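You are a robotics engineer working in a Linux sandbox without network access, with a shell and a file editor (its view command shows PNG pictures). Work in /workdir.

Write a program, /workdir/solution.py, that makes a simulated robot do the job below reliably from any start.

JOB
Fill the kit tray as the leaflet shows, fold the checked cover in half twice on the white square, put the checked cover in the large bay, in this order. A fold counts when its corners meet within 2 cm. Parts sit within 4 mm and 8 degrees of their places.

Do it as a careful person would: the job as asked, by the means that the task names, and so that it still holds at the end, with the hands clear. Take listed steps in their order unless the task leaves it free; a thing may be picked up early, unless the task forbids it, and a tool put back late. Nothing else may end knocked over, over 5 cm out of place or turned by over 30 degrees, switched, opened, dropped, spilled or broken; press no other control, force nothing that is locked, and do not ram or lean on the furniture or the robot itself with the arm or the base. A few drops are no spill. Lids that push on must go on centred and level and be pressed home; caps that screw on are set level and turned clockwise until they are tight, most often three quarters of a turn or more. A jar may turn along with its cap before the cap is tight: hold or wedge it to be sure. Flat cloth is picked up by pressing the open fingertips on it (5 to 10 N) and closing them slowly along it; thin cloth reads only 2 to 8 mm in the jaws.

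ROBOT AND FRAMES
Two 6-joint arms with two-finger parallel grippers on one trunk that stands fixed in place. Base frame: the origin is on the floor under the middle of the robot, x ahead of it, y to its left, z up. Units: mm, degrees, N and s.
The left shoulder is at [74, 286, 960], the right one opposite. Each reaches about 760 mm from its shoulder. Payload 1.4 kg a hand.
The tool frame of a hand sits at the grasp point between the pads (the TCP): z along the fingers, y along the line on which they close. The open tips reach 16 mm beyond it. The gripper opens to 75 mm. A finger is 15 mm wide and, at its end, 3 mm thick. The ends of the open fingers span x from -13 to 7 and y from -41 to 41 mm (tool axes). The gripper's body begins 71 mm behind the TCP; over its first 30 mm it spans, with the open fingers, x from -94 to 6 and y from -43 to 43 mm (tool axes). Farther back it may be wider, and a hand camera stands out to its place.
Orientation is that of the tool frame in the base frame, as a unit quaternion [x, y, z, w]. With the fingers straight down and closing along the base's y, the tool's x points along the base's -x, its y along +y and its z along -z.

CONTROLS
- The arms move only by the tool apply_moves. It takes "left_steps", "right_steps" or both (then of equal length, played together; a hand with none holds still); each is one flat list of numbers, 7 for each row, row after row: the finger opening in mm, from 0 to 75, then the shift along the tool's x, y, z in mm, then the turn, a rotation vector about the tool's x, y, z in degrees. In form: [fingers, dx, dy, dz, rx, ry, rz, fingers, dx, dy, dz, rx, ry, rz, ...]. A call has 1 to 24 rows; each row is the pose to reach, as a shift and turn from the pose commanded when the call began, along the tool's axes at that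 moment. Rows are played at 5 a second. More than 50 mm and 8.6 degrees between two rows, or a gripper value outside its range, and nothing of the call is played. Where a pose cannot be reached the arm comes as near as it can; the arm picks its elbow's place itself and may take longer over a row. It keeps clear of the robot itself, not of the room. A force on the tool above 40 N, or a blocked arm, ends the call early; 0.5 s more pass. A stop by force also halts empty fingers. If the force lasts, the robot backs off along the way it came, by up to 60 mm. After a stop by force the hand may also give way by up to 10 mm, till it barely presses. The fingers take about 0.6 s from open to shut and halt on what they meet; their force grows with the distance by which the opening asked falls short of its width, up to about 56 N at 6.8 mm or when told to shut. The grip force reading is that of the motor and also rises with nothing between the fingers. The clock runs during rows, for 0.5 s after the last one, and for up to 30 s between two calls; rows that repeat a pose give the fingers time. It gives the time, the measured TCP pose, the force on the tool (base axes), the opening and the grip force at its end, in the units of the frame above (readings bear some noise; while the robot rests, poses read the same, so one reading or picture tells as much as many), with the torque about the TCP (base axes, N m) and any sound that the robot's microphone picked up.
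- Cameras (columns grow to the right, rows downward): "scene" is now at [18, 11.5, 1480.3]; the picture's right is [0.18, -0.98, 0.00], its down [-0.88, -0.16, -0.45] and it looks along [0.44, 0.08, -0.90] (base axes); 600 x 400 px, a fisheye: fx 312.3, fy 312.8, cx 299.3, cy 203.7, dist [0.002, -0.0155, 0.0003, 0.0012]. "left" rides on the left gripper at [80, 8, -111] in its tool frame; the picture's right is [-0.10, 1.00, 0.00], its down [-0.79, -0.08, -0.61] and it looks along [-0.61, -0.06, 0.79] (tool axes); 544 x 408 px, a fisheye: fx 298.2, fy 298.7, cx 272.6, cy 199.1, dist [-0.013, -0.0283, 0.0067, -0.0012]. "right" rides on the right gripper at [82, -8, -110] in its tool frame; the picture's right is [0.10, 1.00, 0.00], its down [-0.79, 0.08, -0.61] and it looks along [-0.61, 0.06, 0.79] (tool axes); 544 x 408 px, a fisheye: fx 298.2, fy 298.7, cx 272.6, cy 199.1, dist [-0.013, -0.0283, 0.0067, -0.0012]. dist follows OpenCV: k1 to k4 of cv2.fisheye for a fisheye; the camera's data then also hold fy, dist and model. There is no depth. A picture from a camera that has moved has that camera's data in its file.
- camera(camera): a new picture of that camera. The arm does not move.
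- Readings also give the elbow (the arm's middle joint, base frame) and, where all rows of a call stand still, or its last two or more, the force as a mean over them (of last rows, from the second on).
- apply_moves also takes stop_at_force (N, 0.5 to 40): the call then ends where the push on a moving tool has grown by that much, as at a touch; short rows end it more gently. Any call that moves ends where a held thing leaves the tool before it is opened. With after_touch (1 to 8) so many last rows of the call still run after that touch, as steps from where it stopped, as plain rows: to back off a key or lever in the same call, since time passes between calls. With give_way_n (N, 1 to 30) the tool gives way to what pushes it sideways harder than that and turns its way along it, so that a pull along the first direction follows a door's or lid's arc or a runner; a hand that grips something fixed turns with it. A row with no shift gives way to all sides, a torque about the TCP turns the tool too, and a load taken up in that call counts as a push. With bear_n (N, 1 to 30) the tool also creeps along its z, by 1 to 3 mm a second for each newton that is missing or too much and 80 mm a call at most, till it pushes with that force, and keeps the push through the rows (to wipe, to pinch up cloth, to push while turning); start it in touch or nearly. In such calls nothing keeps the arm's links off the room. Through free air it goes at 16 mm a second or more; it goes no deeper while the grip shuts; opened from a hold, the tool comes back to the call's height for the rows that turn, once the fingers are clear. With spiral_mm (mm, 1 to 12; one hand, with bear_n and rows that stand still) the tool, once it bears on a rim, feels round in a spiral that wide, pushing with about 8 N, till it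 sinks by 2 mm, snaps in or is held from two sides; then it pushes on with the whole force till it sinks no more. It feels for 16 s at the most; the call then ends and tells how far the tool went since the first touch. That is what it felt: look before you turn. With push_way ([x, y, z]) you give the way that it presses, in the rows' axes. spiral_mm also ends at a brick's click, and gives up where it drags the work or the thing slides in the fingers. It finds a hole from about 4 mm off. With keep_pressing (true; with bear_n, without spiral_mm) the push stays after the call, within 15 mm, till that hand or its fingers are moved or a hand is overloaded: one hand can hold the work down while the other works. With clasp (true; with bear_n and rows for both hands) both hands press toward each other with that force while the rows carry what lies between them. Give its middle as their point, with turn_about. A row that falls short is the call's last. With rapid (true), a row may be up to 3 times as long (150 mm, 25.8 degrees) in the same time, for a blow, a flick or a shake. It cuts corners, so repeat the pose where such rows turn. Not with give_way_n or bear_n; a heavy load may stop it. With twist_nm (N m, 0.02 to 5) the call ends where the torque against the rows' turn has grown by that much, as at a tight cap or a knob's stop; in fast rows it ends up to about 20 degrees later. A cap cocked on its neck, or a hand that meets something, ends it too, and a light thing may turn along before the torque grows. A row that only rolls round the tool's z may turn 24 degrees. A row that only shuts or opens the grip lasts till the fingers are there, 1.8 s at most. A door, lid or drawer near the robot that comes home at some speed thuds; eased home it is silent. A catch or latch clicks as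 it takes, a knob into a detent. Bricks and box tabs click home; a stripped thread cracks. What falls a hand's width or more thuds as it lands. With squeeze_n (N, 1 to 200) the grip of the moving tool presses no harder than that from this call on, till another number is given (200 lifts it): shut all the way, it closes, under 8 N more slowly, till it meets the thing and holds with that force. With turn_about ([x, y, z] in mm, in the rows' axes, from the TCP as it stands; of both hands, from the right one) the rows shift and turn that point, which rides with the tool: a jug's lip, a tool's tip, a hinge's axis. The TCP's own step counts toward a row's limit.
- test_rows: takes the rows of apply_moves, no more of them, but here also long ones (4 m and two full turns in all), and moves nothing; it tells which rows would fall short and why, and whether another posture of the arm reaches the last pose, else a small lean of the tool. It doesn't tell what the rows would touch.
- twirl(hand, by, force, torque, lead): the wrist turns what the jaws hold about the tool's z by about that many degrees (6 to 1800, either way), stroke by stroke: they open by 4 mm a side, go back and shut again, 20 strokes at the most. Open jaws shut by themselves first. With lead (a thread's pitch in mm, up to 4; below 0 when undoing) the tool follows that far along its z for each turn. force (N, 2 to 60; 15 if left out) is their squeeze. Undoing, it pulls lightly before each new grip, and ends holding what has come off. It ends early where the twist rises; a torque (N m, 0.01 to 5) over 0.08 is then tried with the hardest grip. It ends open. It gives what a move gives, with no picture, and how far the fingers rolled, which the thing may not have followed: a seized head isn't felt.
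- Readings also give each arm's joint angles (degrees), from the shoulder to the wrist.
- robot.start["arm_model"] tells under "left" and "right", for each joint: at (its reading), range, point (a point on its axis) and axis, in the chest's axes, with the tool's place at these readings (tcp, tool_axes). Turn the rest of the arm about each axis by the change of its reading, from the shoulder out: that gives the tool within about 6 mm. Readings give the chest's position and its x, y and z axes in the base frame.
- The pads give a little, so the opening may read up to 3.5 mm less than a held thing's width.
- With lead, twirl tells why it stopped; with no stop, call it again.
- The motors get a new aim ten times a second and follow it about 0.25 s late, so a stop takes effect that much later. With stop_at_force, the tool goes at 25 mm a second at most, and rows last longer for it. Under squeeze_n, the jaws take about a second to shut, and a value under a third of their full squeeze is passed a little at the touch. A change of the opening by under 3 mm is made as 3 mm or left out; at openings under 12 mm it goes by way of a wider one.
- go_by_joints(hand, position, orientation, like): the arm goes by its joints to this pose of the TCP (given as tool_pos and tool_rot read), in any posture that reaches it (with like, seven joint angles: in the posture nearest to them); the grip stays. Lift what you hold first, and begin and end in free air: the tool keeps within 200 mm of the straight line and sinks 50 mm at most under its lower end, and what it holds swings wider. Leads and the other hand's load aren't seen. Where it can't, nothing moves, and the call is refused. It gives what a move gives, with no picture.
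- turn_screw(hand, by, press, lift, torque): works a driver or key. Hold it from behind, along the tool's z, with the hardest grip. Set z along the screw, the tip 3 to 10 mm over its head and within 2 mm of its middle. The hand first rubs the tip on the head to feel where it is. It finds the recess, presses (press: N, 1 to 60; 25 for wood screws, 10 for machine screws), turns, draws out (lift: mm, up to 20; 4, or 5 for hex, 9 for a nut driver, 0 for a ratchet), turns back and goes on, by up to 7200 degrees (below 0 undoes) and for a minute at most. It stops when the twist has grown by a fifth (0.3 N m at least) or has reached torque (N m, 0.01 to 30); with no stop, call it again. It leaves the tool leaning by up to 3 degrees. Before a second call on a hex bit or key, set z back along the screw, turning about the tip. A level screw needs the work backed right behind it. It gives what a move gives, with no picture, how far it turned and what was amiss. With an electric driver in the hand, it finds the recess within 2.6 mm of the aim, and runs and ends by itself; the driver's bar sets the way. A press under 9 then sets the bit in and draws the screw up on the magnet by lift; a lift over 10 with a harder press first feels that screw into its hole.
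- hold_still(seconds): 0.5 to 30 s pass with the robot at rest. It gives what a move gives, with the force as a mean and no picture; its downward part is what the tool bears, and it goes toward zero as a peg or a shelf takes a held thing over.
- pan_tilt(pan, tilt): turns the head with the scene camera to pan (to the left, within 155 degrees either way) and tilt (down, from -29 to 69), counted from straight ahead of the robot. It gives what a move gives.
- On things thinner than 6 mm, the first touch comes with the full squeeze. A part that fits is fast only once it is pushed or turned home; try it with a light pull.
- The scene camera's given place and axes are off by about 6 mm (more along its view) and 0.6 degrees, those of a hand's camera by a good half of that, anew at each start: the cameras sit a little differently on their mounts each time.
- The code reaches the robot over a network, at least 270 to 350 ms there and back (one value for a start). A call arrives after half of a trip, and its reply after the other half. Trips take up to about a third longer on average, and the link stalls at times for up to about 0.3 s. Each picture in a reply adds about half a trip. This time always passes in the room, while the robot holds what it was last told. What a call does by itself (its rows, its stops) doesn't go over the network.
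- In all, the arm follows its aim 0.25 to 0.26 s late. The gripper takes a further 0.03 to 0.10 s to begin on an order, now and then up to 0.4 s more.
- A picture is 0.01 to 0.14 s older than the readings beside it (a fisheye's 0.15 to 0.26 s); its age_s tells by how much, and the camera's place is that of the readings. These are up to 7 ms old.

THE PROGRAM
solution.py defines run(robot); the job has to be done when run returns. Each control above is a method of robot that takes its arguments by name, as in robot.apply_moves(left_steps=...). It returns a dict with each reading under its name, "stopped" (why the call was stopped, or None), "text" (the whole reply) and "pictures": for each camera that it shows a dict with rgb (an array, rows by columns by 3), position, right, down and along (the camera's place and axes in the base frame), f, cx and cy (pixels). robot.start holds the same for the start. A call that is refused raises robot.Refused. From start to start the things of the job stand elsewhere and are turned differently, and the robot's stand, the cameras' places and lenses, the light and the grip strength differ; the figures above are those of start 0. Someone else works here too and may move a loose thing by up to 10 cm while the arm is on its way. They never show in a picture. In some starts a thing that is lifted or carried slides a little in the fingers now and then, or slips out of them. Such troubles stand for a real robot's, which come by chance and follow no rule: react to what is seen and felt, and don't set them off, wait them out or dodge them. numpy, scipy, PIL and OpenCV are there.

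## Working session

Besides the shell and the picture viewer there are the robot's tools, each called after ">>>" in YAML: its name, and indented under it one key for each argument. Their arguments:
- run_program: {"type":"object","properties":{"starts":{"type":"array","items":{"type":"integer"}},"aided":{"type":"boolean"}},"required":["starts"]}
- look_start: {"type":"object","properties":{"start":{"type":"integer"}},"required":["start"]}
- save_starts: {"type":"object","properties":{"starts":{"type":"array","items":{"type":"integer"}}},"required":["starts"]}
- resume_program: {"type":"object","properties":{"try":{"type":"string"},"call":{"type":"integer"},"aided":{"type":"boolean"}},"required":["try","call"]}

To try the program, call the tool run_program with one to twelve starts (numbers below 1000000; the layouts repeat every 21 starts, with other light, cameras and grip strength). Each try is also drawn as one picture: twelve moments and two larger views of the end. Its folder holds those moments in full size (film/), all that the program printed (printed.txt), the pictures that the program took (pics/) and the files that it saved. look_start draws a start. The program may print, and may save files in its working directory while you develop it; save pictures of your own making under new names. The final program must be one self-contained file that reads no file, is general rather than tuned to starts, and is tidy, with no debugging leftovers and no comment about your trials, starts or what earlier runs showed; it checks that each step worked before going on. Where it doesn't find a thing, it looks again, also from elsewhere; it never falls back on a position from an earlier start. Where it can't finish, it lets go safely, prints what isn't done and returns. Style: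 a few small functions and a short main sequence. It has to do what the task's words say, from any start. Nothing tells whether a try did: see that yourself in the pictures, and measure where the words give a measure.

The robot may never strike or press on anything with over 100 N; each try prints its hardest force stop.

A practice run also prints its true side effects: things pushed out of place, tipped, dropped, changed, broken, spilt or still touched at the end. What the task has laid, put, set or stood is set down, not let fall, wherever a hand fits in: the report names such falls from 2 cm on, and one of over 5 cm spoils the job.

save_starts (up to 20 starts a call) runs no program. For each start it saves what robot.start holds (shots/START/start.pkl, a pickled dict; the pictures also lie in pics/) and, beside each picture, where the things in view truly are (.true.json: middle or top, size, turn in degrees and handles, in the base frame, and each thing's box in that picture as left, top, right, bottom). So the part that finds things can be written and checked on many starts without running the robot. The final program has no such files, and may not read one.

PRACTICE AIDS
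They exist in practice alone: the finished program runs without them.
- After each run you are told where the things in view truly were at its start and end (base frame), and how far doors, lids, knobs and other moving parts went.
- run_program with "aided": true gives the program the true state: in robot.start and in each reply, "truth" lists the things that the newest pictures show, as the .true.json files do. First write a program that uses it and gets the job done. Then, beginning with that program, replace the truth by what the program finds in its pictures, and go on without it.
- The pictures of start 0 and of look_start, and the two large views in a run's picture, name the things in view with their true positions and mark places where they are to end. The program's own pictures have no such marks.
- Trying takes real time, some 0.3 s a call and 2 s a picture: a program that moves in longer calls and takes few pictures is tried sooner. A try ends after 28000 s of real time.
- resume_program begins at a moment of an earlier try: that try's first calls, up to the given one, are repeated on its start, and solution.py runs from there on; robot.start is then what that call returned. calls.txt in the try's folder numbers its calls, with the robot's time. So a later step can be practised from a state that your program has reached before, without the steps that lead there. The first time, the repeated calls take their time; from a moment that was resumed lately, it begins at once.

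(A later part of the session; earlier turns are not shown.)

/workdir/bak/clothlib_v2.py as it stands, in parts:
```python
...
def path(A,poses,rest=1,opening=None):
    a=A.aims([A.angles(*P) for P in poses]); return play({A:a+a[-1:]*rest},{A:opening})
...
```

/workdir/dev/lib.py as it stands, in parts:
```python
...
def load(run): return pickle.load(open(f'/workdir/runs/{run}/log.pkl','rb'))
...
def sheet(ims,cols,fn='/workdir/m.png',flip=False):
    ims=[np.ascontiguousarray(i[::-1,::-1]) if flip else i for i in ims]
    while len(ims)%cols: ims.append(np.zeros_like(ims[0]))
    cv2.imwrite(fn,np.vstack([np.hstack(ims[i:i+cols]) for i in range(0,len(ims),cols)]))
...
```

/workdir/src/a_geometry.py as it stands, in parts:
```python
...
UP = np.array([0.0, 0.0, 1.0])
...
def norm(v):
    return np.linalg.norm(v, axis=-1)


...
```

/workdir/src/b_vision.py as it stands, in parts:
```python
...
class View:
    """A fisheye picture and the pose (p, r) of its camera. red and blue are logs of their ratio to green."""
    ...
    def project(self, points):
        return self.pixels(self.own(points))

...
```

```bash
cd /workdir && cat src/h_cloth.py; cat exp/common.py exp/clothlib.py exp/k1.py dev/lib.py dev/x.sh dev/build.sh
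```

```text
# ---------------------------------------------------------------- moves on cloth

def tip_pose(spot, r):
    """The tool's pose, turned by r, at which the lowest part of the shut fingertips is at spot."""
    return spot - np.clip(-40 * r[..., 2:, 0], -7, 7) * r[..., 0] - 15.5 * r[..., 2], r


def pad_pose(spot, r, opening=0.0):
    """The tool's pose, rolled on its side by r, at which the end of the lower pad is at spot."""
    return spot - 15.5 * r[:, 2] + np.sign(r[2, 1]) * r[:, 1] * opening / 2, r


def rolled(way, roll, tilt):
    """The hand with its camera toward the robot, tilted outward, and rolled so that its fingers lean toward way."""
    return turn(np.cross(way, UP) * roll) @ facing(heading(way) - 90 * np.sign(way[1]), tilt)


def leaning(arm, p, r):
    """The joint angles for the pose, leant outward about the fingertips no more than the arm's reach needs."""
    way = heading(p - arm.base)
    rs = about(2, way) @ about(1, -np.arange(0, 56, 2)) @ about(2, -way) @ r
    qs = arm.angles(p + 15.5 * (r - rs)[..., 2], rs)
    return qs[in_range(qs, 4).argmax()]


def between(keys, step):
    """Rows at most step apart on the straight lines through the keys."""
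    keys = np.array(keys, float)
    return [row for a, b in zip(keys, keys[1:]) for row in np.linspace(a, b, int(norm(b - a) / step) + 2)[1:]]


def trace(arm, poses, opening=None, rest=1):
    arm.follow([leaning(arm, *pose) for pose in poses], opening, rest, learn=False)


def carry(poses, step, rest=2):
    """Take the hands, in step with each other, in straight lines to their poses."""
    count = max(len(arm.line(*pose, step)) for arm, pose in poses.items())
    aims = {arm: arm.aims([arm.angles(*x) for x in arm.line(*pose, count=count)]) for arm, pose in poses.items()}
    play({arm: rows + rows[-1:] * rest for arm, rows in aims.items()}, {})


def hover(poses, opening):
    for arm, (p, r) in list(poses.items())[::-1]:
        arm.travel(leaning(arm, p + 55 * UP, r), opening=opening)


def press(poses, force):
    """Come down from the hover and press the fingertips on the cloth. Gives the aims that keep them pressed."""
    carry({arm: (p + 14 * UP, r) for arm, (p, r) in poses.items()}, 15)
    aims = {}
    for arm, (p, r) in poses.items():
        arm.settle(p + 7 * UP, r, 1.5, 2)
        path = [arm.angles(p + height * UP, r) for height in (3, 1, 0)]
        rows = arm.aims(path)
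        aims[arm] = rows + [rows[-1] + share * strain(path[-1], -force * UP) for share in (0.5, 1, 1)]
    play(aims, {})
    return {arm: rows[-1] for arm, rows in aims.items()}


def close_slowly(aims, width=0.0):
    """Close the fingers to width while the arms keep their aims; cloth that gives makes the robot stop on the way."""
    for _ in range(4):
        start = max(min(arm.width, arm.opening) for arm in aims)
        widths = np.maximum(width, np.arange(start - 4, min(start, width) - 12, -4))
        if not play({arm: [aim] * len(widths) for arm, aim in aims.items()}, dict.fromkeys(aims, widths))['stopped']:
            break


def holding(arms):
    return all(0.8 < arm.width < 12 for arm in arms)


def let_go(arms):
    """Open the upright fingers by and by and draw them up out of the cloth."""
    poses = {arm: arm.pose() for arm in arms}
    play({arm: arm.aims([leaning(arm, p + height * UP, r) for height in (0, 0, 1, 5, 20, 45, 85, 85)])
          for arm, (p, r) in poses.items()}, {arm: [arm.width + gap for gap in (4, 10, 18, 22)] for arm in arms})


def gather(arm, p, r, toward, opening, amount):
    """Press the open fingertips on all layers, and draw the one toward the other so that a low tent rises between."""
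    hover({arm: (p, r)}, opening)
    press({arm: (p, r)}, P.tent_force)
    q = arm.angles(p, r)
    moving = arm.angles(p + 20 * toward, r) - q
    extra = arm.friction(q, np.where(abs(moving) > 0.5, np.sign(moving), arm.way)) + strain(q, -P.tent_force * UP)
    for _ in range(3):
        shut = np.minimum(amount, np.arange(opening - min(arm.width, opening) + 4, amount + 12, 4))
        if not play({arm: [arm.angles(p + toward * s / 2, r) + extra for s in shut]}, {arm: opening - shut})['stopped']:
            break
    stands, axes = arm.pose()
    return toward * (toward @ (stands + 15.5 * axes[:, 2] - p - 15.5 * r[:, 2]))


def slide_under(arm, mouth, way, r, opening, depth):
    """Slide the lower finger along the table into the tent's mouth."""
    def pose(ahead, height):
        return pad_pose(mouth + ahead * way + height * UP, r, opening)
    out = np.cross(way, UP) * np.sign(way[1])
    peek = pose(-50, 30)[0] + 50 * out, r
    arm.travel(leaning(arm, peek[0] + 30 * UP, r), opening=opening)
    arm.move(*peek, rest=3)
    NOTE('peek', arm, mouth=mouth, way=way, out=out)
    arm.move(*pose(-30, 14), 15)
    arm.settle(*pose(-22, 6), 1.5, 3)
    NOTE('mouth', arm)
    trace(arm, [pose(-22, height) for height in (2, -2, -6)], rest=2)
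    level = (arm.pose()[0] - pose(-22, 0)[0])[2]
    trace(arm, [pose(ahead, level + P.scrape) for ahead in np.arange(-18, depth + 4, 4)], rest=2)
    NOTE('in', arm, aim=pose(depth, 0), level=level)
    return level


def shut_on(arm, spot, r):
    """Shut the rolled hand so that the upper finger comes down on the lower one, which rises to spot."""
    widths = np.linspace(arm.opening, 0, 9)[1:]
    aims = arm.aims([arm.angles(*pad_pose(spot - 10 * UP * width / arm.opening, r, width)) for width in widths])
    play({arm: aims}, {arm: widths})
    close_slowly({arm: aims[-1]})
    return holding([arm])


def slide_out(arm, way, reach):
    """Open the rolled hand and draw its lower finger out from under the cloth, toward way by reach at most."""
    p, r = arm.pose()
    steps = [(0, 0, 6), (0, -2, 12), (0, -3, 18), (.1, -3, 22), (.3, -2, 22), (.55, 1, 22), (.8, 9, 22), (1, 35, 22),
             (1, 80, 22)]
    trace(arm, [pad_pose(p + 15.5 * r[:, 2] + share * reach * way + height * UP, r, width - 2)
                for share, height, width in steps], [width for *_, width in steps])


# ---------------------------------------------------------------- the first fold

def holds(arm, spots, ridges, skews=range(-36, 49, 12)):
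    """Ways to pinch up a ridge at the first spot and take it through the others: cost, poses and joint angles.

    The hand leans outward no more than the arm's reach needs, at the first spot with its jaws level."""
    skew, flip = np.array(list(product(skews, (0, 180)))).T[..., None, None]
    spots, leans = np.array(spots)[:, None], np.arange(0, 53, 4)
    yaw = np.array(ridges)[:, None] + flip + skew
    way = np.where(np.arange(len(spots))[:, None] > 0, heading(spots - arm.base), yaw)
    p, r = tip_pose(spots, about(2, way) @ about(1, -leans) @ about(2, -way) @ facing(yaw))
    qs = arm.angles(p + 4 * UP, r)
    usable = in_range(qs, 4)
    found = []
    for k in np.flatnonzero(usable.any(2).all(1)):
        least = k, np.arange(len(spots)), usable[k].argmax(1)
        slant = leans[least[2]]
        if abs(np.diff(qs[least], axis=0)).max() < 120 and all(arm.reaches(q) and arm.room(q, 40.0) > 1 for q in qs[least]):
            found.append(((skew[k].item() / 15) ** 2 + (slant[0] / 25) ** 2 + (slant.max() / 40) ** 2,
                          list(zip(p[least], r[least])), [arm.balls(q) for q in qs[least]]))
    return found


def plan_first_fold(bench, corners, grips):
    """The cost and the poses by which both hands take the cover up across its middle and trail it down double."""
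    ridge, span, plans = heading(grips[0] - grips[1]), norm(grips[0] - grips[1]), [(np.inf, None)]
    for x, aside in product((365, 385, 345, 325, 305), (20, -10)):
        if x < bench.square[0] - 105 or x + 175 > bench.leaflet[0] + LEAFLET[0, 0]:
            continue
        options = []
        for arm, grip, side in zip(bench.arms, grips, (1, -1)):
            end = at([x - 68, bench.square[1] + aside + side * span / 2])
            run = [end + [ahead, 0, height] for ahead, height in ((232, 166), (180, 135), (128, 105), (0, 6))]
            options.append(holds(arm, [grip, grip + 168 * UP, *run], [ridge] * 2 + [90] * 4))
        plans += [(a[0] + b[0] + abs(x - 365) / 60 + (aside < 0) * 0.3, dict(zip(bench.arms, (a[1], b[1]))))
                  for a, b in product(*options) if all(gap_between(*pair) > 22 for pair in zip(a[2], b[2]))]
    return min(plans, key=lambda plan: plan[0])


def side_grips(corners, cover=None):
    """Where to pinch the flat cover: just inside the middles of its left and right edge."""
    a, b, c, d = max((np.roll(corners, k, 0) for k in range(4)), key=lambda k: (k[1] - k[0])[0])
    ahead = unit(b - a + c - d)
    left, middle = np.cross(UP, ahead), corners.mean(0) + ahead
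    return [(cover.crossing(middle, side * left) if cover else middle + 151 * side * left) - 14 * side * left for side in (1, -1)]


def drag_nearer(bench, cover):
    """Draw the flat cover toward the right arm, under the left hand's fingertips."""
    arm = bench.arms[0]
    shift = at(bench.square) + [-30, -25, 0] - cover.middle
    corner = max(cover.corners, key=lambda corner: corner @ unit(shift))
    p, r = tip_pose(corner + 45 * unit(cover.middle - corner), facing(heading(shift) + 90))
    hover({arm: (p, r)}, 30.0)
    press({arm: (p, r)}, 6.0)
    path = [arm.angles(spot, r) for spot in between([p, p + shift], 6)]
    play({arm: [aim + strain(q, -6 * UP + 3 * unit(shift)) for aim, q in zip(arm.aims(path), path)]}, {})
    trace(arm, [(arm.pose()[0] + height * UP, r) for height in (3, 15, 45, 80)])


def fold_first(bench, plan):
    grip, lifted, start, *run = [dict(zip(plan, poses)) for poses in zip(*plan.values())]
    hover(grip, 40.0)
    close_slowly(press(grip, 7.0))
    held = holding(plan)
    if held:
        carry({arm: (p + 30 * UP, r) for arm, (p, r) in grip.items()}, 10)
        held = holding(plan)
    if held:
        carry(lifted, 13, rest=3)
        carry(start, 25, rest=5)
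        for poses in run:
            carry(poses, 12, rest=2 * (poses is run[-1]))
    else:
        carry({arm: (p + 5 * UP, r) for arm, (p, r) in grip.items()}, 10)
    let_go(plan)
    return held


# ---------------------------------------------------------------- the second fold and the way to the bay

def far_side(cover):
    """The folded cover's far left and far right corner, where its edges lie open, and the way out to that side."""
    near, far = (sorted(pair, key=lambda corner: -corner[1])
                 for pair in cover.corners[cover.corners[:, 0].argsort()].reshape(2, 2, 3))
    return far[0], far[1], np.cross(UP, unit(far[1] - far[0] + near[1] - near[0]))


def least_tilt(arm, keys, way):
    """The outward tilt at which the rolled hand best reaches all keys (spot, roll)."""
    def misfit(tilt):
        qs = [arm.angles(*pad_pose(spot, rolled(way, roll, tilt), 30.0)) for spot, roll in keys]
        return sum(not arm.reaches(q, margin) for q in qs for margin in (-4, 0, 3, 6))
    return min(range(0, 41, 4), key=misfit)


def sweep(arm, keys, way, tilt, step=9.0, rest=1):
    """Take the shut fingertips through the keys (spot, roll)."""
    rows = between([(*spot, roll * 2) for spot, roll in keys], step)
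    trace(arm, [pad_pose(row[:3], rolled(way, row[3] / 2, tilt)) for row in rows], rest=rest)


def fold_second(bench, cover):
    """Take the strip's left end by a tent, draw it clear of the tray and turn it over onto the right end."""
    arm, inset, depth = bench.arms[0], P.inset, 18.0
    left, right, out = far_side(cover)
    way = np.cross(out, UP)
    mouth = cover.crossing((left + right) / 2 - inset * out, -way)
    pull = max(0.0, bench.square[1] - 45 - right[1])
    start, goal = mouth + (depth - pull) * way + 15 * UP, right - inset * out - (depth + pull) * way
    tilt = least_tilt(arm, [(mouth - 20 * way + 5 * UP, 60), (start, 50), (goal + 14 * UP, -50)], way)
    p, r = tip_pose(mouth + depth * way + 2 * UP, facing(heading(way)))
    aside = gather(arm, p, r, -out, P.open2, P.amount2)
    arm.move(p + aside + 9 * UP, r, rest=2)
    trace(arm, [(p + aside + height * UP, r) for height in (12, 20, 35, 55, 80)])
    mouth, start = mouth + aside + P.shift2 * out, start + aside + P.shift2 * out
    NOTE('tent2', arm, tilt=tilt, mouth=mouth)
    slide_under(arm, mouth, way, rolled(way, 60, tilt), 40.0, depth)
    if not shut_on(arm, mouth + depth * way + 15 * UP, rolled(way, 60, tilt)):
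        slide_out(arm, -way, 45)
        return False
    NOTE('shut2', arm)
    sweep(arm, [(mouth + depth * way + 15 * UP, 60), (start + 15 * UP, 50)], way, tilt, rest=2)
    goal = far_side(Cover(bench.look(park=False), bench.square))[1] - (inset - P.outward) * out - (depth - P.beyond) * way
    NOTE('pulled', arm, goal=goal, start=start)
    arc = [(0, 0, 50), (0.06, 15, 37), (0.2, P.top - 15, 6), (0.45, P.top - 15, -50), (0.8, P.top - 18, -50), (1, 0, -50)]
    sweep(arm, [(start + share * (goal + 14 * UP - start) + height * UP, roll) for share, height, roll in arc], way, tilt)
    NOTE('over', arm)
    held = holding([arm])
    slide_out(arm, way, 45)
    return held


def stow(bench, cover):
    """The left hand raises a tent at the stack's open end, the right one takes it there and trails it into the bay."""
    helper, arm = bench.arms
    inset, depth = P.inset3, P.depth3
    left, right, out = far_side(cover)
    way = np.cross(UP, out)
    mouth = cover.crossing((left + right) / 2 - inset * out, -way)
    p, r = tip_pose(mouth + P.in3 * way + 4 * UP, facing(heading(way), -P.tilt3))
    aside = gather(helper, p, r, -out, P.open3, P.amount3)
    NOTE('g3', helper)
    mouth = mouth + aside + P.shift3 * out
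    tilt = least_tilt(arm, [(mouth - 25 * way + 5 * UP, 60), (mouth + depth * way + 200 * UP, 20)], way)
    slide_under(arm, mouth, way, rolled(way, 60, tilt), P.gap3, depth)
    grip = mouth + depth * way
    held = shut_on(arm, grip + P.rise3 * UP, rolled(way, 60, tilt))
    NOTE('held3', arm)
    trace(helper, [(p + aside + height * (UP + 0.3 * way), r) for height in (0, 5, 12, 20, 35, 55, 80)])
    helper.park()
    if not held:
        slide_out(arm, -way, 45)
        return False
    NOTE('shut3', arm, tilt=tilt)
    sweep(arm, [(grip + ahead * way + height * UP, roll) for ahead, height, roll in
                ((0, 15, 60), (14, 45, 35), (42, 80, 15), (70, 120, 10), (70, 160, 10), (50, 205, 10))], way, tilt, 12, rest=2)
    NOTE('hang3', arm)
    way, length = about(2, bench.tray[2])[:, 1], 150 - depth
    bay = placed(np.array([75 - inset, -65, FLOOR]), bench.tray)
    keys = [(bay + ahead * way + height * UP, roll) for ahead, height, roll in P.lay(length)]
    tilt = least_tilt(arm, keys[-2:], way)
    arm.follow([leaning(arm, *pose) for pose in arm.line(*pad_pose(keys[0][0], rolled(way, keys[0][1], tilt)), 25)], rest=4)
    sweep(arm, keys[:4], way, tilt)
    NOTE('mid3', arm)
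    sweep(arm, keys[3:], way, tilt)
    NOTE('laid3', arm, tilt=tilt)
    held = holding([arm])
    p, r = arm.pose()
    steps = [(0, 0, 6), (0, 0, 12), (0, 1, 18), (6, 6, 20), (14, 16, 20), (22, 30, 20), (30, 50, 20), (35, 90, 20)]
    trace(arm, [(p - back * way + height * UP, r) for back, height, _ in steps], [width for *_, width in steps])
    return held


import pickle, time
np.set_printoptions(precision=1,suppress=True,linewidth=200)
LOG=[]
def save(): pickle.dump(LOG,open('log.pkl','wb'))
def shot(robot,cam,**kw):
    r=robot.camera(camera=cam); LOG.append(dict(side=cam,pic=r['pictures'][cam],truth=r.get('truth'),**kw)); return r
def tlist(r,name): return [t for t in r['truth'] if t['name']==name]
def setup(robot,sides=('right','left'),true_frame=False):
    bench=Bench(robot); arms={s:Arm(robot,s,bench) for s in ('left','right')}
    for A in arms.values(): A.reset_aim(); A.park()
    robot.pan_tilt(pan=0,tilt=60); robot.hold_still(seconds=1)
    r=shot(robot,'scene',what='first'); v=View(r['pictures']['scene'])
    tray,square,bench.leaflet=scan_table(v)
    x,bench.tray,bench.square=level_head(v,tray,square)
    bench.head_error=x
    T=np.array([*(np.array(tlist(r,'large bay')[0]['top'][:2])+[0,65]),0])
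    LOG.append(dict(what='frame',tray=bench.tray,T=T,fix=x,square=bench.square))
    0 and print('tray',bench.tray-T,'square',bench.square[:2]-tlist(r,'white square')[0]['top'][:2],bench.square[2].round(1))
    if true_frame: bench.tray=T
    for s in sides:
        ok=calibrate(arms[s],bench.tray); arms[s].park(); ok or print(s,ok,arms[s].errors)
    return bench,arms,r,T,x
class Spy:
    def __init__(s,robot): s.robot=robot; s.start=robot.start; s.Refused=robot.Refused; s.n=0
    def __getattr__(s,name):
        f=getattr(s.robot,name)
        def call(**kw):
            import inspect
            s.n+=1; r=f(**kw); t=r.get('text','')
            if name!='test_rows' and ('reach' in t or (r.get('stopped') and 'held thing' not in r['stopped']) or 'sound' in t):
                print('##',s.n,'>'.join(x.function for x in inspect.stack()[1:6][::-1]),(r.get('stopped') or '')[:90],[l[-110:] for l in t.split('\n') if 'reach' in l or 'sound' in l])
            return r
        return call
def save_state(robot,bench,name,**extra):
    robot.hold_still(seconds=.5)
    S=dict(bench={k:v for k,v in bench.__dict__.items() if k not in('robot','arms')},arms=[{k:v for k,v in A.__dict__.items() if k not in('robot','bench','reply')} for A in bench.arms],extra=extra)
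    pickle.dump(S,open(f'state_{name}.pkl','wb')); print('state',name,'at call',robot.n)
def load_state(robot,run,name):
    S=pickle.load(open(f'/workdir/runs/{run}/state_{name}.pkl','rb'))
    bench=Bench(robot); bench.__dict__.update(S['bench'])
    for d in S['arms']:
        A=Arm.__new__(Arm); A.__dict__.update(d); A.robot,A.bench=robot,bench; A.read(robot.start); bench.arms.append(A)
    if 'T' in S['extra']: SHIFT[0]=(bench.tray-S['extra']['T'])*[1,1,0]
    return bench,S['extra']
SHIFT=[0]
class P:
    scrape=-1.5; open2=66.; amount2=24.; shift2=5
    tent_force=14.; inset=76.; outward=0; beyond=0; top=48; inset3=70.; depth3=20.; in3=42.; tilt3=15; gap3=38.; rise3=18; open3=66.; amount3=24.; shift3=11; held=0; first3=12
    lay=staticmethod(lambda n:[(85,n+75,0),(68,n+12,0),(38,n-18,0),(5,n-50,0),(-25,n-82,5),(75-n+4,20,20),(75-n,14,30)])
def truth(robot,tag):
    r=shot(robot,'scene',what=tag); c=tlist(r,'checked cover')
    if not c: return np.zeros((4,3)),None
    return np.array(c[0]['own_corners'])+SHIFT[0],c[0]
def handshot(A,tag):
    return shot(A.robot,A.side,what=tag,campose=A.camera_pose(),pose=A.pose(),width=A.width)
def variant():
    import os
    n=int(open('/tmp/variant').read()) if os.path.exists('/tmp/variant') else 0
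    open('/tmp/variant','w').write(str(n+1)); return n
def I(a): return np.round(a).astype(int).tolist()
def stack(k,c=None):
    "x,y of the corners relative to the far right one of the flat cover: top static, inner moved, outer moved"
    d=(k[[1,0,3]]-k[2])[:,:2]
    return '%s max %.0f'%(I(d),norm(k[:,None]-k).max())+(' top %d open %.2f'%(c['top_z']-740,c['lies_open']) if c else '')
def NOTE(tag,A,**kw):
    r=handshot(A,tag); c=tlist(r,'checked cover'); p,R=A.pose(); tip=p+15.5*R[:,2]
    LOG[-1]['kw']=kw
    k=np.array(c[0]['own_corners'])+SHIFT[0] if c else None
    if tag in('g3','tent3') and c: print(' ',tag,stack(k),end='')
    if tag in('shut2','pulled','over','shut3','hang3','laid3') and c: print(' ',tag,A.width,'corners-tip',I((k-tip)[[0,3] if tag in('shut2','pulled') else [0,3,1,2]]),end='')
    if tag=='pinched' and c: print('corner err',I(kw['corner']-k[0]),'swing %.0f cost %.1f'%(kw['swing'],kw['cost']),A.width,end='')
    if tag=='fetched' and c: print(' fetched',A.width,stack(k),I(k[0]-tip))
    if tag=='in': print(' in',I(p-kw['aim'][0]),'lvl %.1f'%kw['level'],end='')
    if 'tilt' in kw: print(' tilt',kw['tilt'],end='')
    if tag=='pulled' and c: print(' goal-k',I((kw['goal']-k[[1,2]])[:,:2]))
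def apply(v):
    print(v)
    for k,x in v.items(): setattr(P,k,staticmethod(x) if callable(x) else x)
def run(robot):
  try:
    robot=Spy(robot)
    bench,arms,r,T,x=setup(robot); SHIFT[0]=(bench.tray-T)*[1,1,0]
    cover=Cover(bench.look(),bench.square); save_state(robot,bench,'flat',T=T)
    cost,plan=plan_first_fold(bench,cover.corners,side_grips(cover.corners,cover))
    ok=fold_first(bench,plan); cover=Cover(bench.look(),bench.square); k,c=truth(robot,'1done')
    print('fold1',ok,'%.1f'%cost,I((k[[0,1]]-k[[3,2]])[:,:2]),I((k[[0,3]]-k[[1,2]])[:,:2]),cover.sides,'%.2f'%cover.filled,I(cover.middle-at(bench.square))); save_state(robot,bench,'strip',T=T)
    ok=fold_second(bench,cover); cover=Cover(bench.look(),bench.square); k,c=truth(robot,'2done')
    print('\nfold2',ok,stack(k,c),cover.sides,'%.2f'%cover.filled); save_state(robot,bench,'folded',T=T)
    ok=stow(bench,cover); bench.look(); k,c=truth(robot,'3done')
    print('\nstow',ok,stack(k,c),'in bay',I(np.array(c['centre'])-tlist(LOG[-1],'large bay')[0]['top']))
  finally: save()
import glob,pickle,sys,time,json
for _f in sorted(glob.glob('/workdir/src/[a-y]_*.py')): exec(compile(open(_f).read(),_f,'exec'))
np.set_printoptions(precision=2,suppress=True,linewidth=200)
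def load(run): return pickle.load(open(f'/workdir/runs/{run}/log.pkl','rb'))
def draw(view,pts,col=(0,255,0),im=None,k=2):
    if im is None: im=cv2.resize(view.rgb.astype(np.uint8)[...,::-1],None,fx=k,fy=k,interpolation=cv2.INTER_CUBIC)
    for u in np.reshape(pts,(-1,2)): cv2.circle(im,tuple(int(round(c)) for c in ((u+.5)*k-.5)*4),3,col,-1,cv2.LINE_AA,2)
    return im
def sheet(ims,cols,fn='/workdir/m.png',flip=False):
    ims=[np.ascontiguousarray(i[::-1,::-1]) if flip else i for i in ims]
    while len(ims)%cols: ims.append(np.zeros_like(ims[0]))
    cv2.imwrite(fn,np.vstack([np.hstack(ims[i:i+cols]) for i in range(0,len(ims),cols)]))
def picture(run,name):
    d=json.load(open(f'/workdir/runs/{run}/pics/{name}.json')); d['rgb']=cv2.imread(f'/workdir/runs/{run}/pics/{name}.png')[...,::-1].copy(); return d
class FakeRobot:
    def __init__(s): s.start=pickle.load(open('/workdir/shots/0/start.pkl','rb'))
class FakePart:
    def __init__(s,xy,r,h): s.a=(*xy,*xy,r,h)
    def post(s): return s.a
def fake(s,filled=True):
    from layouts import layout
    Ly=layout(s); rb=FakeRobot(); b=Bench(rb)
    b.square=np.array([*[t for t in Ly if t['name']=='white square'][0]['top'][:2],0.]); b.tray=b.square+[-60,-365,0]
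    lf=[t for t in Ly if t['name']=='leaflet']; b.leaflet=np.array([*lf[0]['centre'][:2],lf[0]['yaw']+90]) if lf else b.square+[330,-90,0]
    if filled: b.parts={i:FakePart(b.tray[:2]+c,r,h) for i,(c,r,h) in enumerate([((64,128),17,61),((64,66),17,61),((0,66),11.5,63),((0,128),25,45),((-64,66),24,50),((-64,128),22,45)])}
    arms=[Arm(rb,x,b) for x in('left','right')]
    for A in arms: A.errors=A.errors*0
    return b,arms,np.array([t for t in Ly if t['name']=='checked cover'][0]['own_corners']),Ly
#!/bin/bash
cd /workdir; cat exp/common.py exp/clothlib.py exp/$1.py > /tmp/m.py; dev/build.sh /tmp/m.py; echo ${2:-0} > /tmp/variant
#!/bin/bash
# usage: build.sh main.py
cd /workdir; cat src/[a-y]_*.py ${1:-src/z_main.py} > solution.py; python3 -m py_compile solution.py && wc -l solution.py
```

```bash
cd /workdir && cat exp/collect.py; cat dev/layouts.py; python3 - <<'E'
import sys; sys.path.insert(0,'dev')
class P: pass
from lib import *
L=load('014_start0')
for e in L: print({k:(v if k in('side','what','name') else type(v).__name__) for k,v in e.items()})
for t in L[0]['truth']: print(t)
E
```

```text
def run(robot):
    bench,arms,r,T,x=setup(robot)
    LOG[0].update(fix=x,tray=bench.tray,square=bench.square,leaflet=bench.leaflet,T=T)
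    for t in r['truth']:
        if t['name'] not in ('thread spool','braid reel','needle tube','button tin','pincushion'): continue
        c=placed(np.array([*(np.array(t['centre'][:2])-T[:2]),0]),bench.tray)
        A=min(arms.values(),key=lambda A:norm((c-A.base)[:2])-(80 if A.side=='right' else 0))
        d=(c-A.base); h=t['size'][2]
        for tilt in range(15,61,5):
            rot=facing(heading(d),tilt); p=c+UP*(h-5)
            if in_range(A.angles(p,rot),2): break
        for back,up in ((90,40),(45,15)):
            q=A.angles(p-rot[:,2]*back+UP*up,rot)
            if A.room(q)<10 or not in_range(q): print('skip',t['name'],round(A.room(q))); continue
            A.travel(q,rest=3); v=A.look.__self__; cp,cr=A.camera_pose()
            shot(robot,A.side,what='part',campose=(cp,cr),pose=A.pose(),c=c,t=t,tilt=tilt,mount=A.mount)
            if 'short' in A.reply['text'] or A.reply['stopped']: print(A.reply['text'][:200]); A.jump(*A.pose())
        A.move(p-rot[:,2]*100+UP*80,rot); A.park()
    save()
import json,pickle,numpy as np
def layout(s):
    th={}
    for c in ['scene','left','right']:
        for t in json.load(open(f'/workdir/shots/{s}/pics/000_{c}.true.json'))['things']:
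            th[(t['name'],tuple(t.get('centre',t.get('top'))))]=t
    return list(th.values())
{'side': 'scene', 'pic': 'dict', 'truth': 'list', 'what': 'first', 'fix': 'ndarray', 'tray': 'ndarray', 'square': 'ndarray', 'leaflet': 'ndarray', 'T': 'ndarray'}
{'side': 'right', 'pic': 'dict', 'truth': 'list', 'what': 'part', 'campose': 'tuple', 'pose': 'tuple', 'c': 'ndarray', 't': 'dict', 'tilt': 'int', 'mount': 'tuple'}
{'side': 'right', 'pic': 'dict', 'truth': 'list', 'what': 'part', 'campose': 'tuple', 'pose': 'tuple', 'c': 'ndarray', 't': 'dict', 'tilt': 'int', 'mount': 'tuple'}
{'side': 'right', 'pic': 'dict', 'truth': 'list', 'what': 'part', 'campose': 'tuple', 'pose': 'tuple', 'c': 'ndarray', 't': 'dict', 'tilt': 'int', 'mount': 'tuple'}
{'side': 'right', 'pic': 'dict', 'truth': 'list', 'what': 'part', 'campose': 'tuple', 'pose': 'tuple', 'c': 'ndarray', 't': 'dict', 'tilt': 'int', 'mount': 'tuple'}
{'side': 'right', 'pic': 'dict', 'truth': 'list', 'what': 'part', 'campose': 'tuple', 'pose': 'tuple', 'c': 'ndarray', 't': 'dict', 'tilt': 'int', 'mount': 'tuple'}
{'side': 'right', 'pic': 'dict', 'truth': 'list', 'what': 'part', 'campose': 'tuple', 'pose': 'tuple', 'c': 'ndarray', 't': 'dict', 'tilt': 'int', 'mount': 'tuple'}
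{'side': 'right', 'pic': 'dict', 'truth': 'list', 'what': 'part', 'campose': 'tuple', 'pose': 'tuple', 'c': 'ndarray', 't': 'dict', 'tilt': 'int', 'mount': 'tuple'}
{'side': 'right', 'pic': 'dict', 'truth': 'list', 'what': 'part', 'campose': 'tuple', 'pose': 'tuple', 'c': 'ndarray', 't': 'dict', 'tilt': 'int', 'mount': 'tuple'}
{'side': 'right', 'pic': 'dict', 'truth': 'list', 'what': 'part', 'campose': 'tuple', 'pose': 'tuple', 'c': 'ndarray', 't': 'dict', 'tilt': 'int', 'mount': 'tuple'}
{'side': 'right', 'pic': 'dict', 'truth': 'list', 'what': 'part', 'campose': 'tuple', 'pose': 'tuple', 'c': 'ndarray', 't': 'dict', 'tilt': 'int', 'mount': 'tuple'}
{'side': 'right', 'pic': 'dict', 'truth': 'list', 'what': 'part', 'campose': 'tuple', 'pose': 'tuple', 'c': 'ndarray', 't': 'dict', 'tilt': 'int', 'mount': 'tuple'}
{'name': 'thread spool', 'centre': [560.0, -173.0, 768.0], 'size': [34.0, 34.0, 56.0], 'yaw': -54.0, 'tilt': 0, 'foot_top_z': [740.0, 796.0]}
{'name': 'thread spool', 'centre': [661.0, -327.0, 768.0], 'size': [34.0, 34.0, 56.0], 'yaw': 97.0, 'tilt': 0, 'foot_top_z': [740.0, 796.0]}
{'name': 'braid reel', 'centre': [413.0, -484.0, 760.0], 'size': [50.0, 50.0, 40.0], 'yaw': 20.0, 'tilt': 0, 'foot_top_z': [740.0, 780.0]}
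{'name': 'needle tube', 'centre': [553.0, -472.0, 769.0], 'size': [23.0, 23.0, 58.0], 'yaw': 164.0, 'tilt': 0, 'foot_top_z': [740.0, 798.0]}
{'name': 'button tin', 'centre': [705.0, -253.0, 760.0], 'size': [44.0, 44.0, 40.0], 'yaw': 84.0, 'tilt': 0, 'foot_top_z': [740.0, 780.0]}
{'name': 'pincushion', 'centre': [580.0, -78.0, 763.0], 'size': [48.0, 48.0, 45.0], 'yaw': 54.0, 'tilt': 0, 'foot_top_z': [740.0, 785.0]}
{'name': 'checked cover', 'centre': [456.0, 142.0, 741.0], 'corners': [[339.0, 331.0, 741.0], [270.0, 37.0, 742.0], [564.0, -39.0, 741.0], [633.0, 256.0, 741.0]], 'top_z': 742.0, 'own_corners': [[339.0, 331.0, 741.0], [270.0, 37.0, 742.0], [564.0, -39.0, 741.0], [633.0, 256.0, 741.0]], 'lies_open': 1.0}
{'name': 'white square', 'top': [435.0, 140.0, 740.0], 'size': [360.0, 360.0], 'yaw': -90.0}
{'name': 'large bay', 'top': [375.0, -290.0, 745.0], 'size': [186.0, 190.0], 'yaw': -90.0}
{'name': 'fabric roll', 'centre': [380.0, 905.0, 775.0], 'size': [40.0, 40.0, 70.0], 'yaw': -90.0, 'tilt': 0, 'foot_top_z': [740.0, 810.0]}
{'name': 'fabric roll', 'centre': [455.0, 905.0, 775.0], 'size': [40.0, 40.0, 70.0], 'yaw': -90.0, 'tilt': 0, 'foot_top_z': [740.0, 810.0]}
```

```bash
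cd /workdir && python3 - <<'E'
import sys; sys.path.insert(0,'dev')
class P: pass
from lib import *
L=load('014_start0')
ims=[np.ascontiguousarray(e['pic']['rgb'][::-1,::-1,::-1]) for e in L[1:]]
ims+= [np.zeros_like(ims[0])]*(12-len(ims))
sheet(ims,4)
s=cv2.resize(L[0]['pic']['rgb'][...,::-1],None,fx=2.5,fy=2.5,interpolation=cv2.INTER_CUBIC)
cv2.imwrite('m2.png',s)
E
```

```text
(no output)
```

View /workdir/m.png

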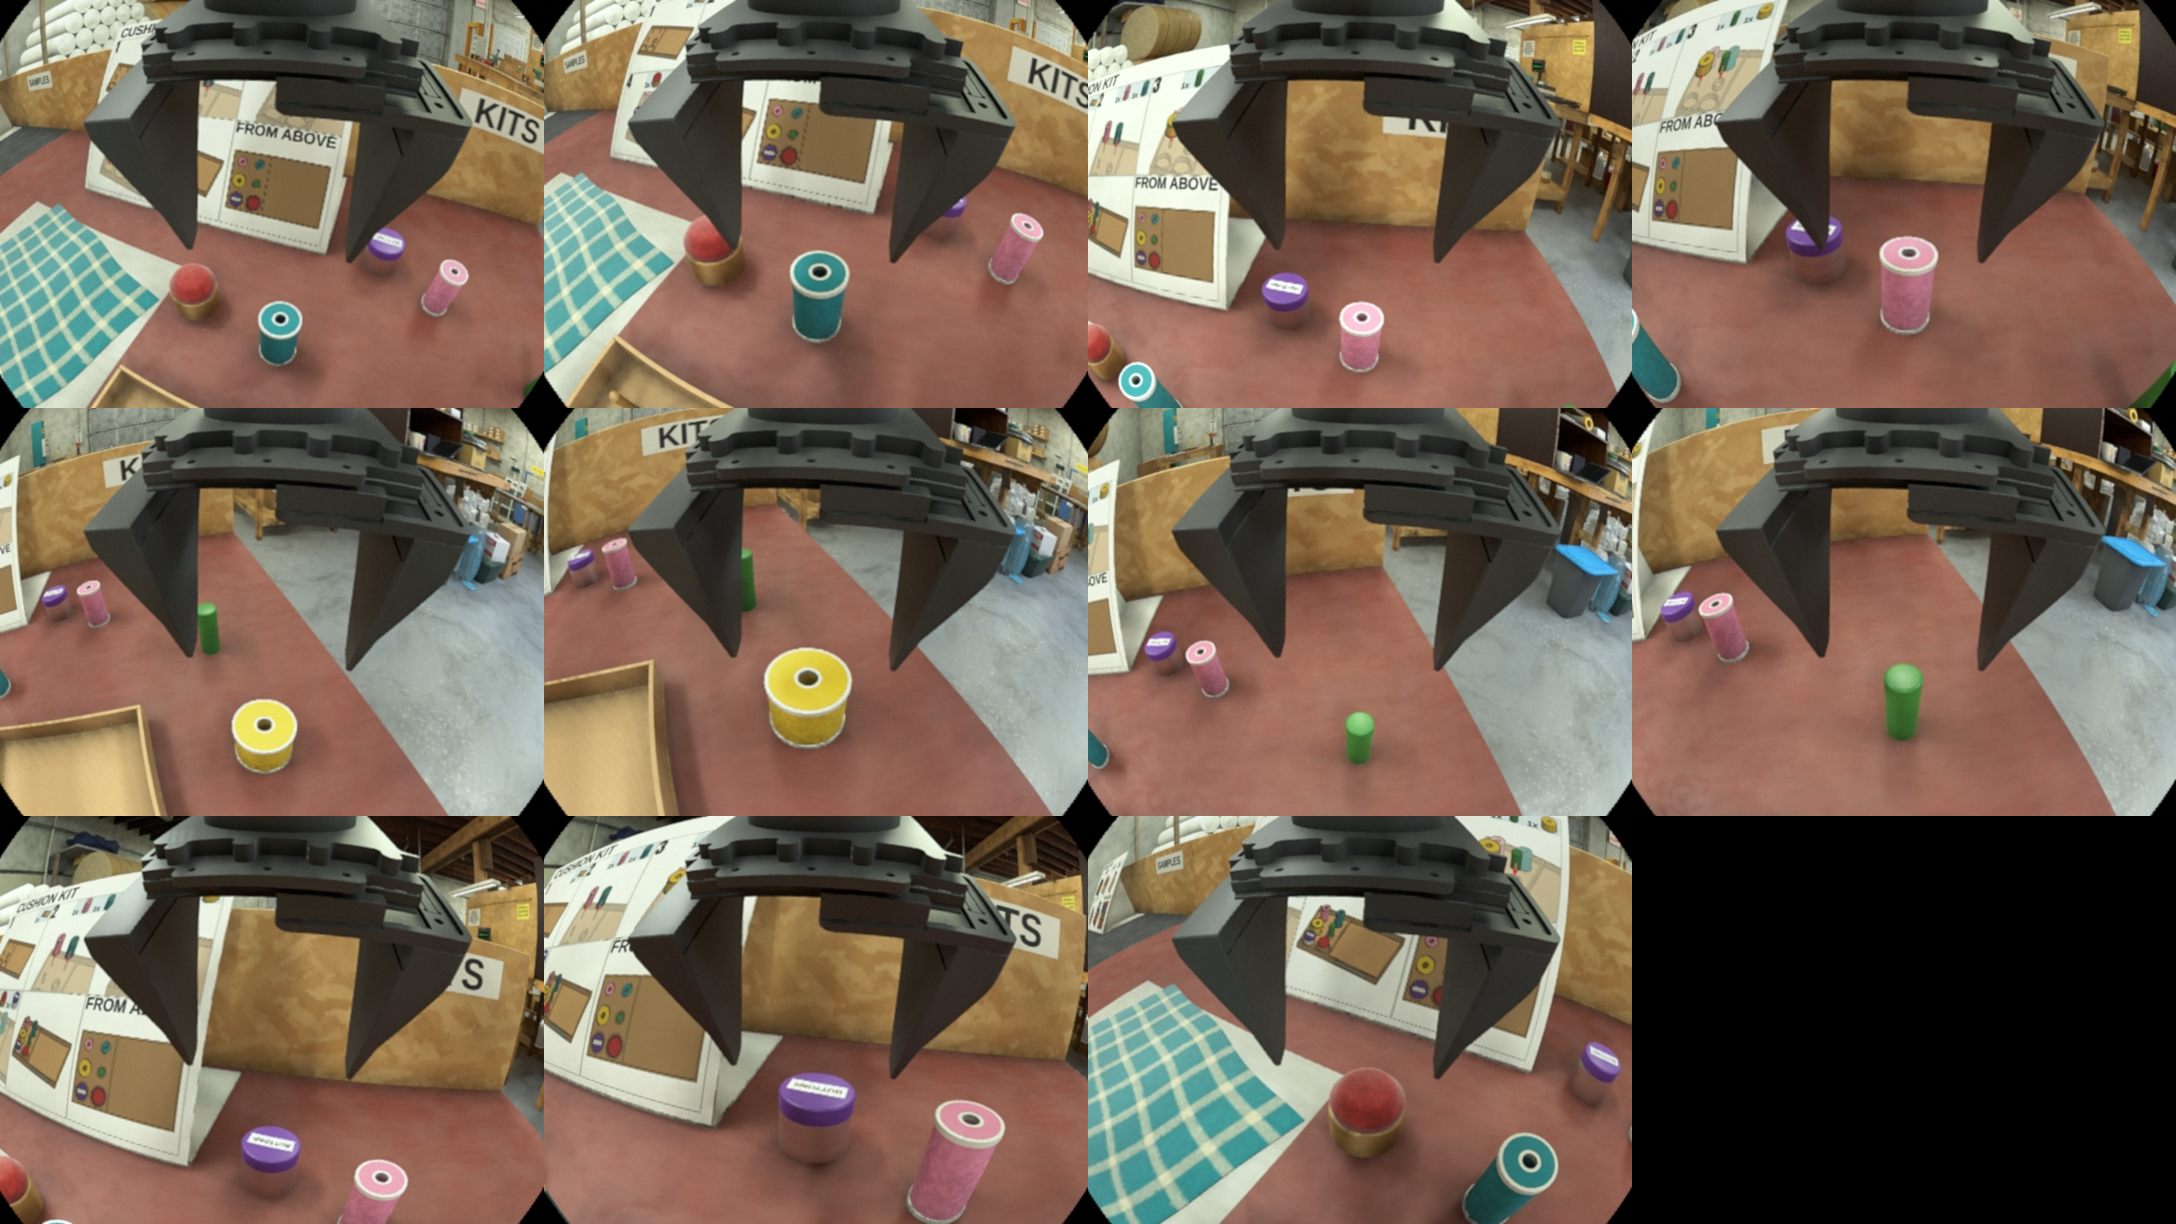

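View /workdir/m2.png

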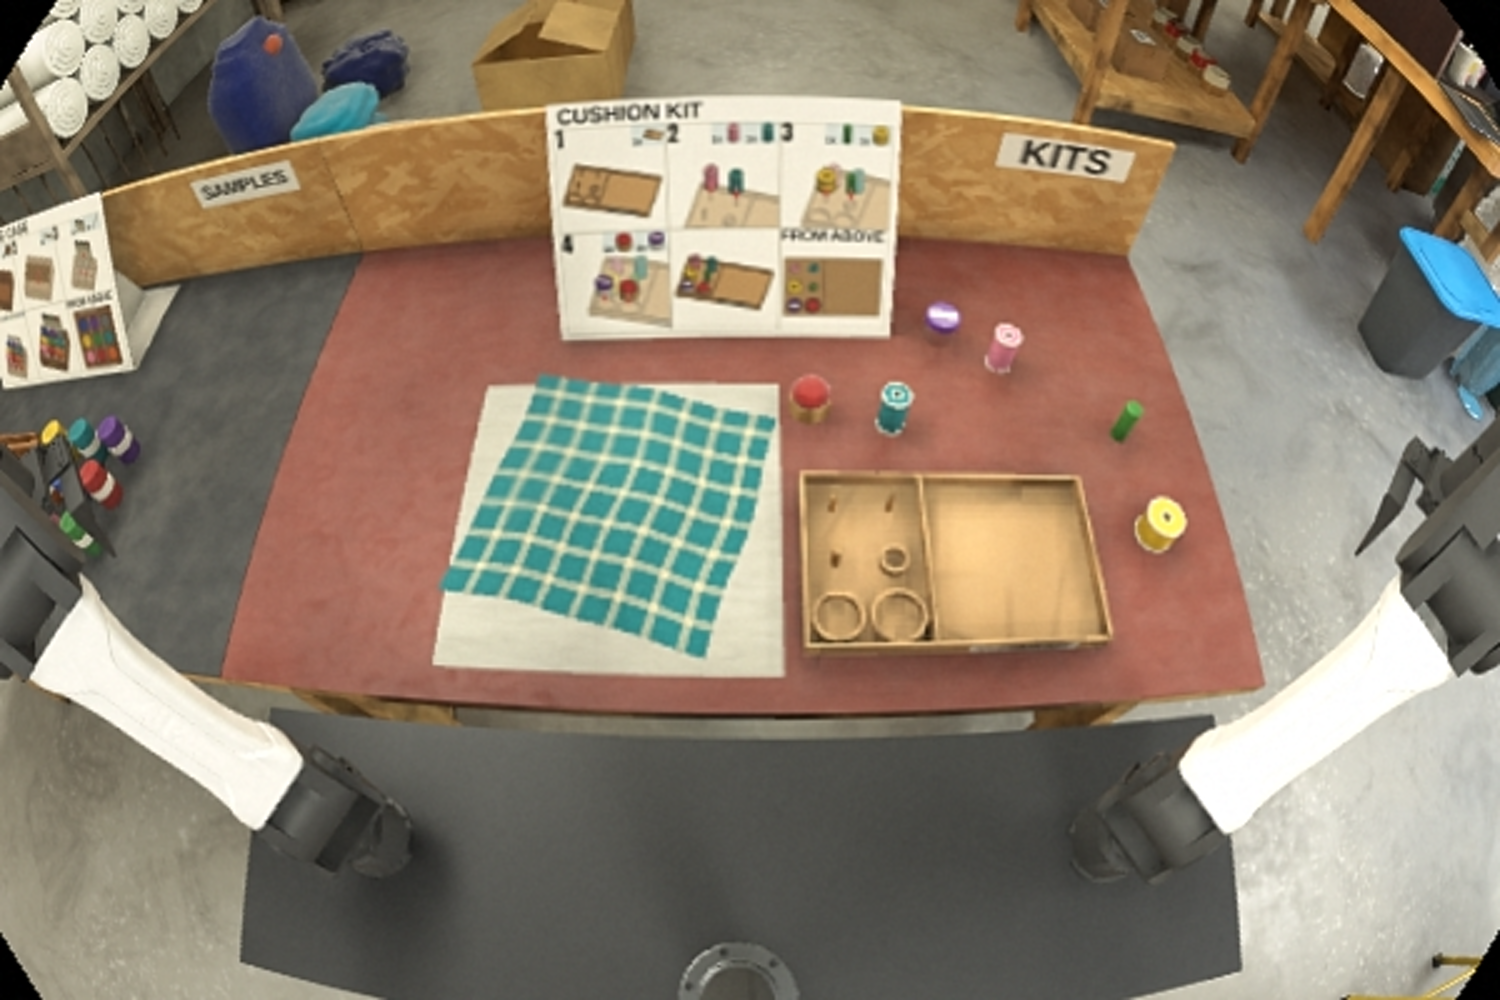

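```bash
cd /workdir && python3 - <<'E'
import sys; sys.path.insert(0,'dev')
class P: pass
from lib import *
rows={}
for s in (0,2,5,10,11,16):
    L=load(f'014_start{s}')
    best={}
    for e in L[1:]:
        v=View(e['pic']); v.p,v.r=e['campose']
        d=norm(v.p-e['c']); key=(e['t']['name'],tuple(e['t']['centre']))
        if key not in best or d<best[key][0]: best[key]=(d,v,e)
    row=[]
    for key in sorted(best):
        d,v,e=best[key]; u=v.project(e['c']+UP*(e['t']['size'][2]/2+8)).astype(int)
        im=np.pad(v.rgb.astype(np.uint8)[...,::-1],((80,80),(80,80),(0,0)))[u[1]+10:u[1]+150,u[0]+20:u[0]+140][::-1,::-1]
        row.append(cv2.resize(im,None,fx=2.5,fy=2.5,interpolation=cv2.INTER_CUBIC))
    while len(row)<6: row.append(np.zeros_like(row[0]))
    rows[s]=row
sheet(sum([rows[s] for s in (0,2,5,10)],[]),6)
E
```

```text
(no output)
```

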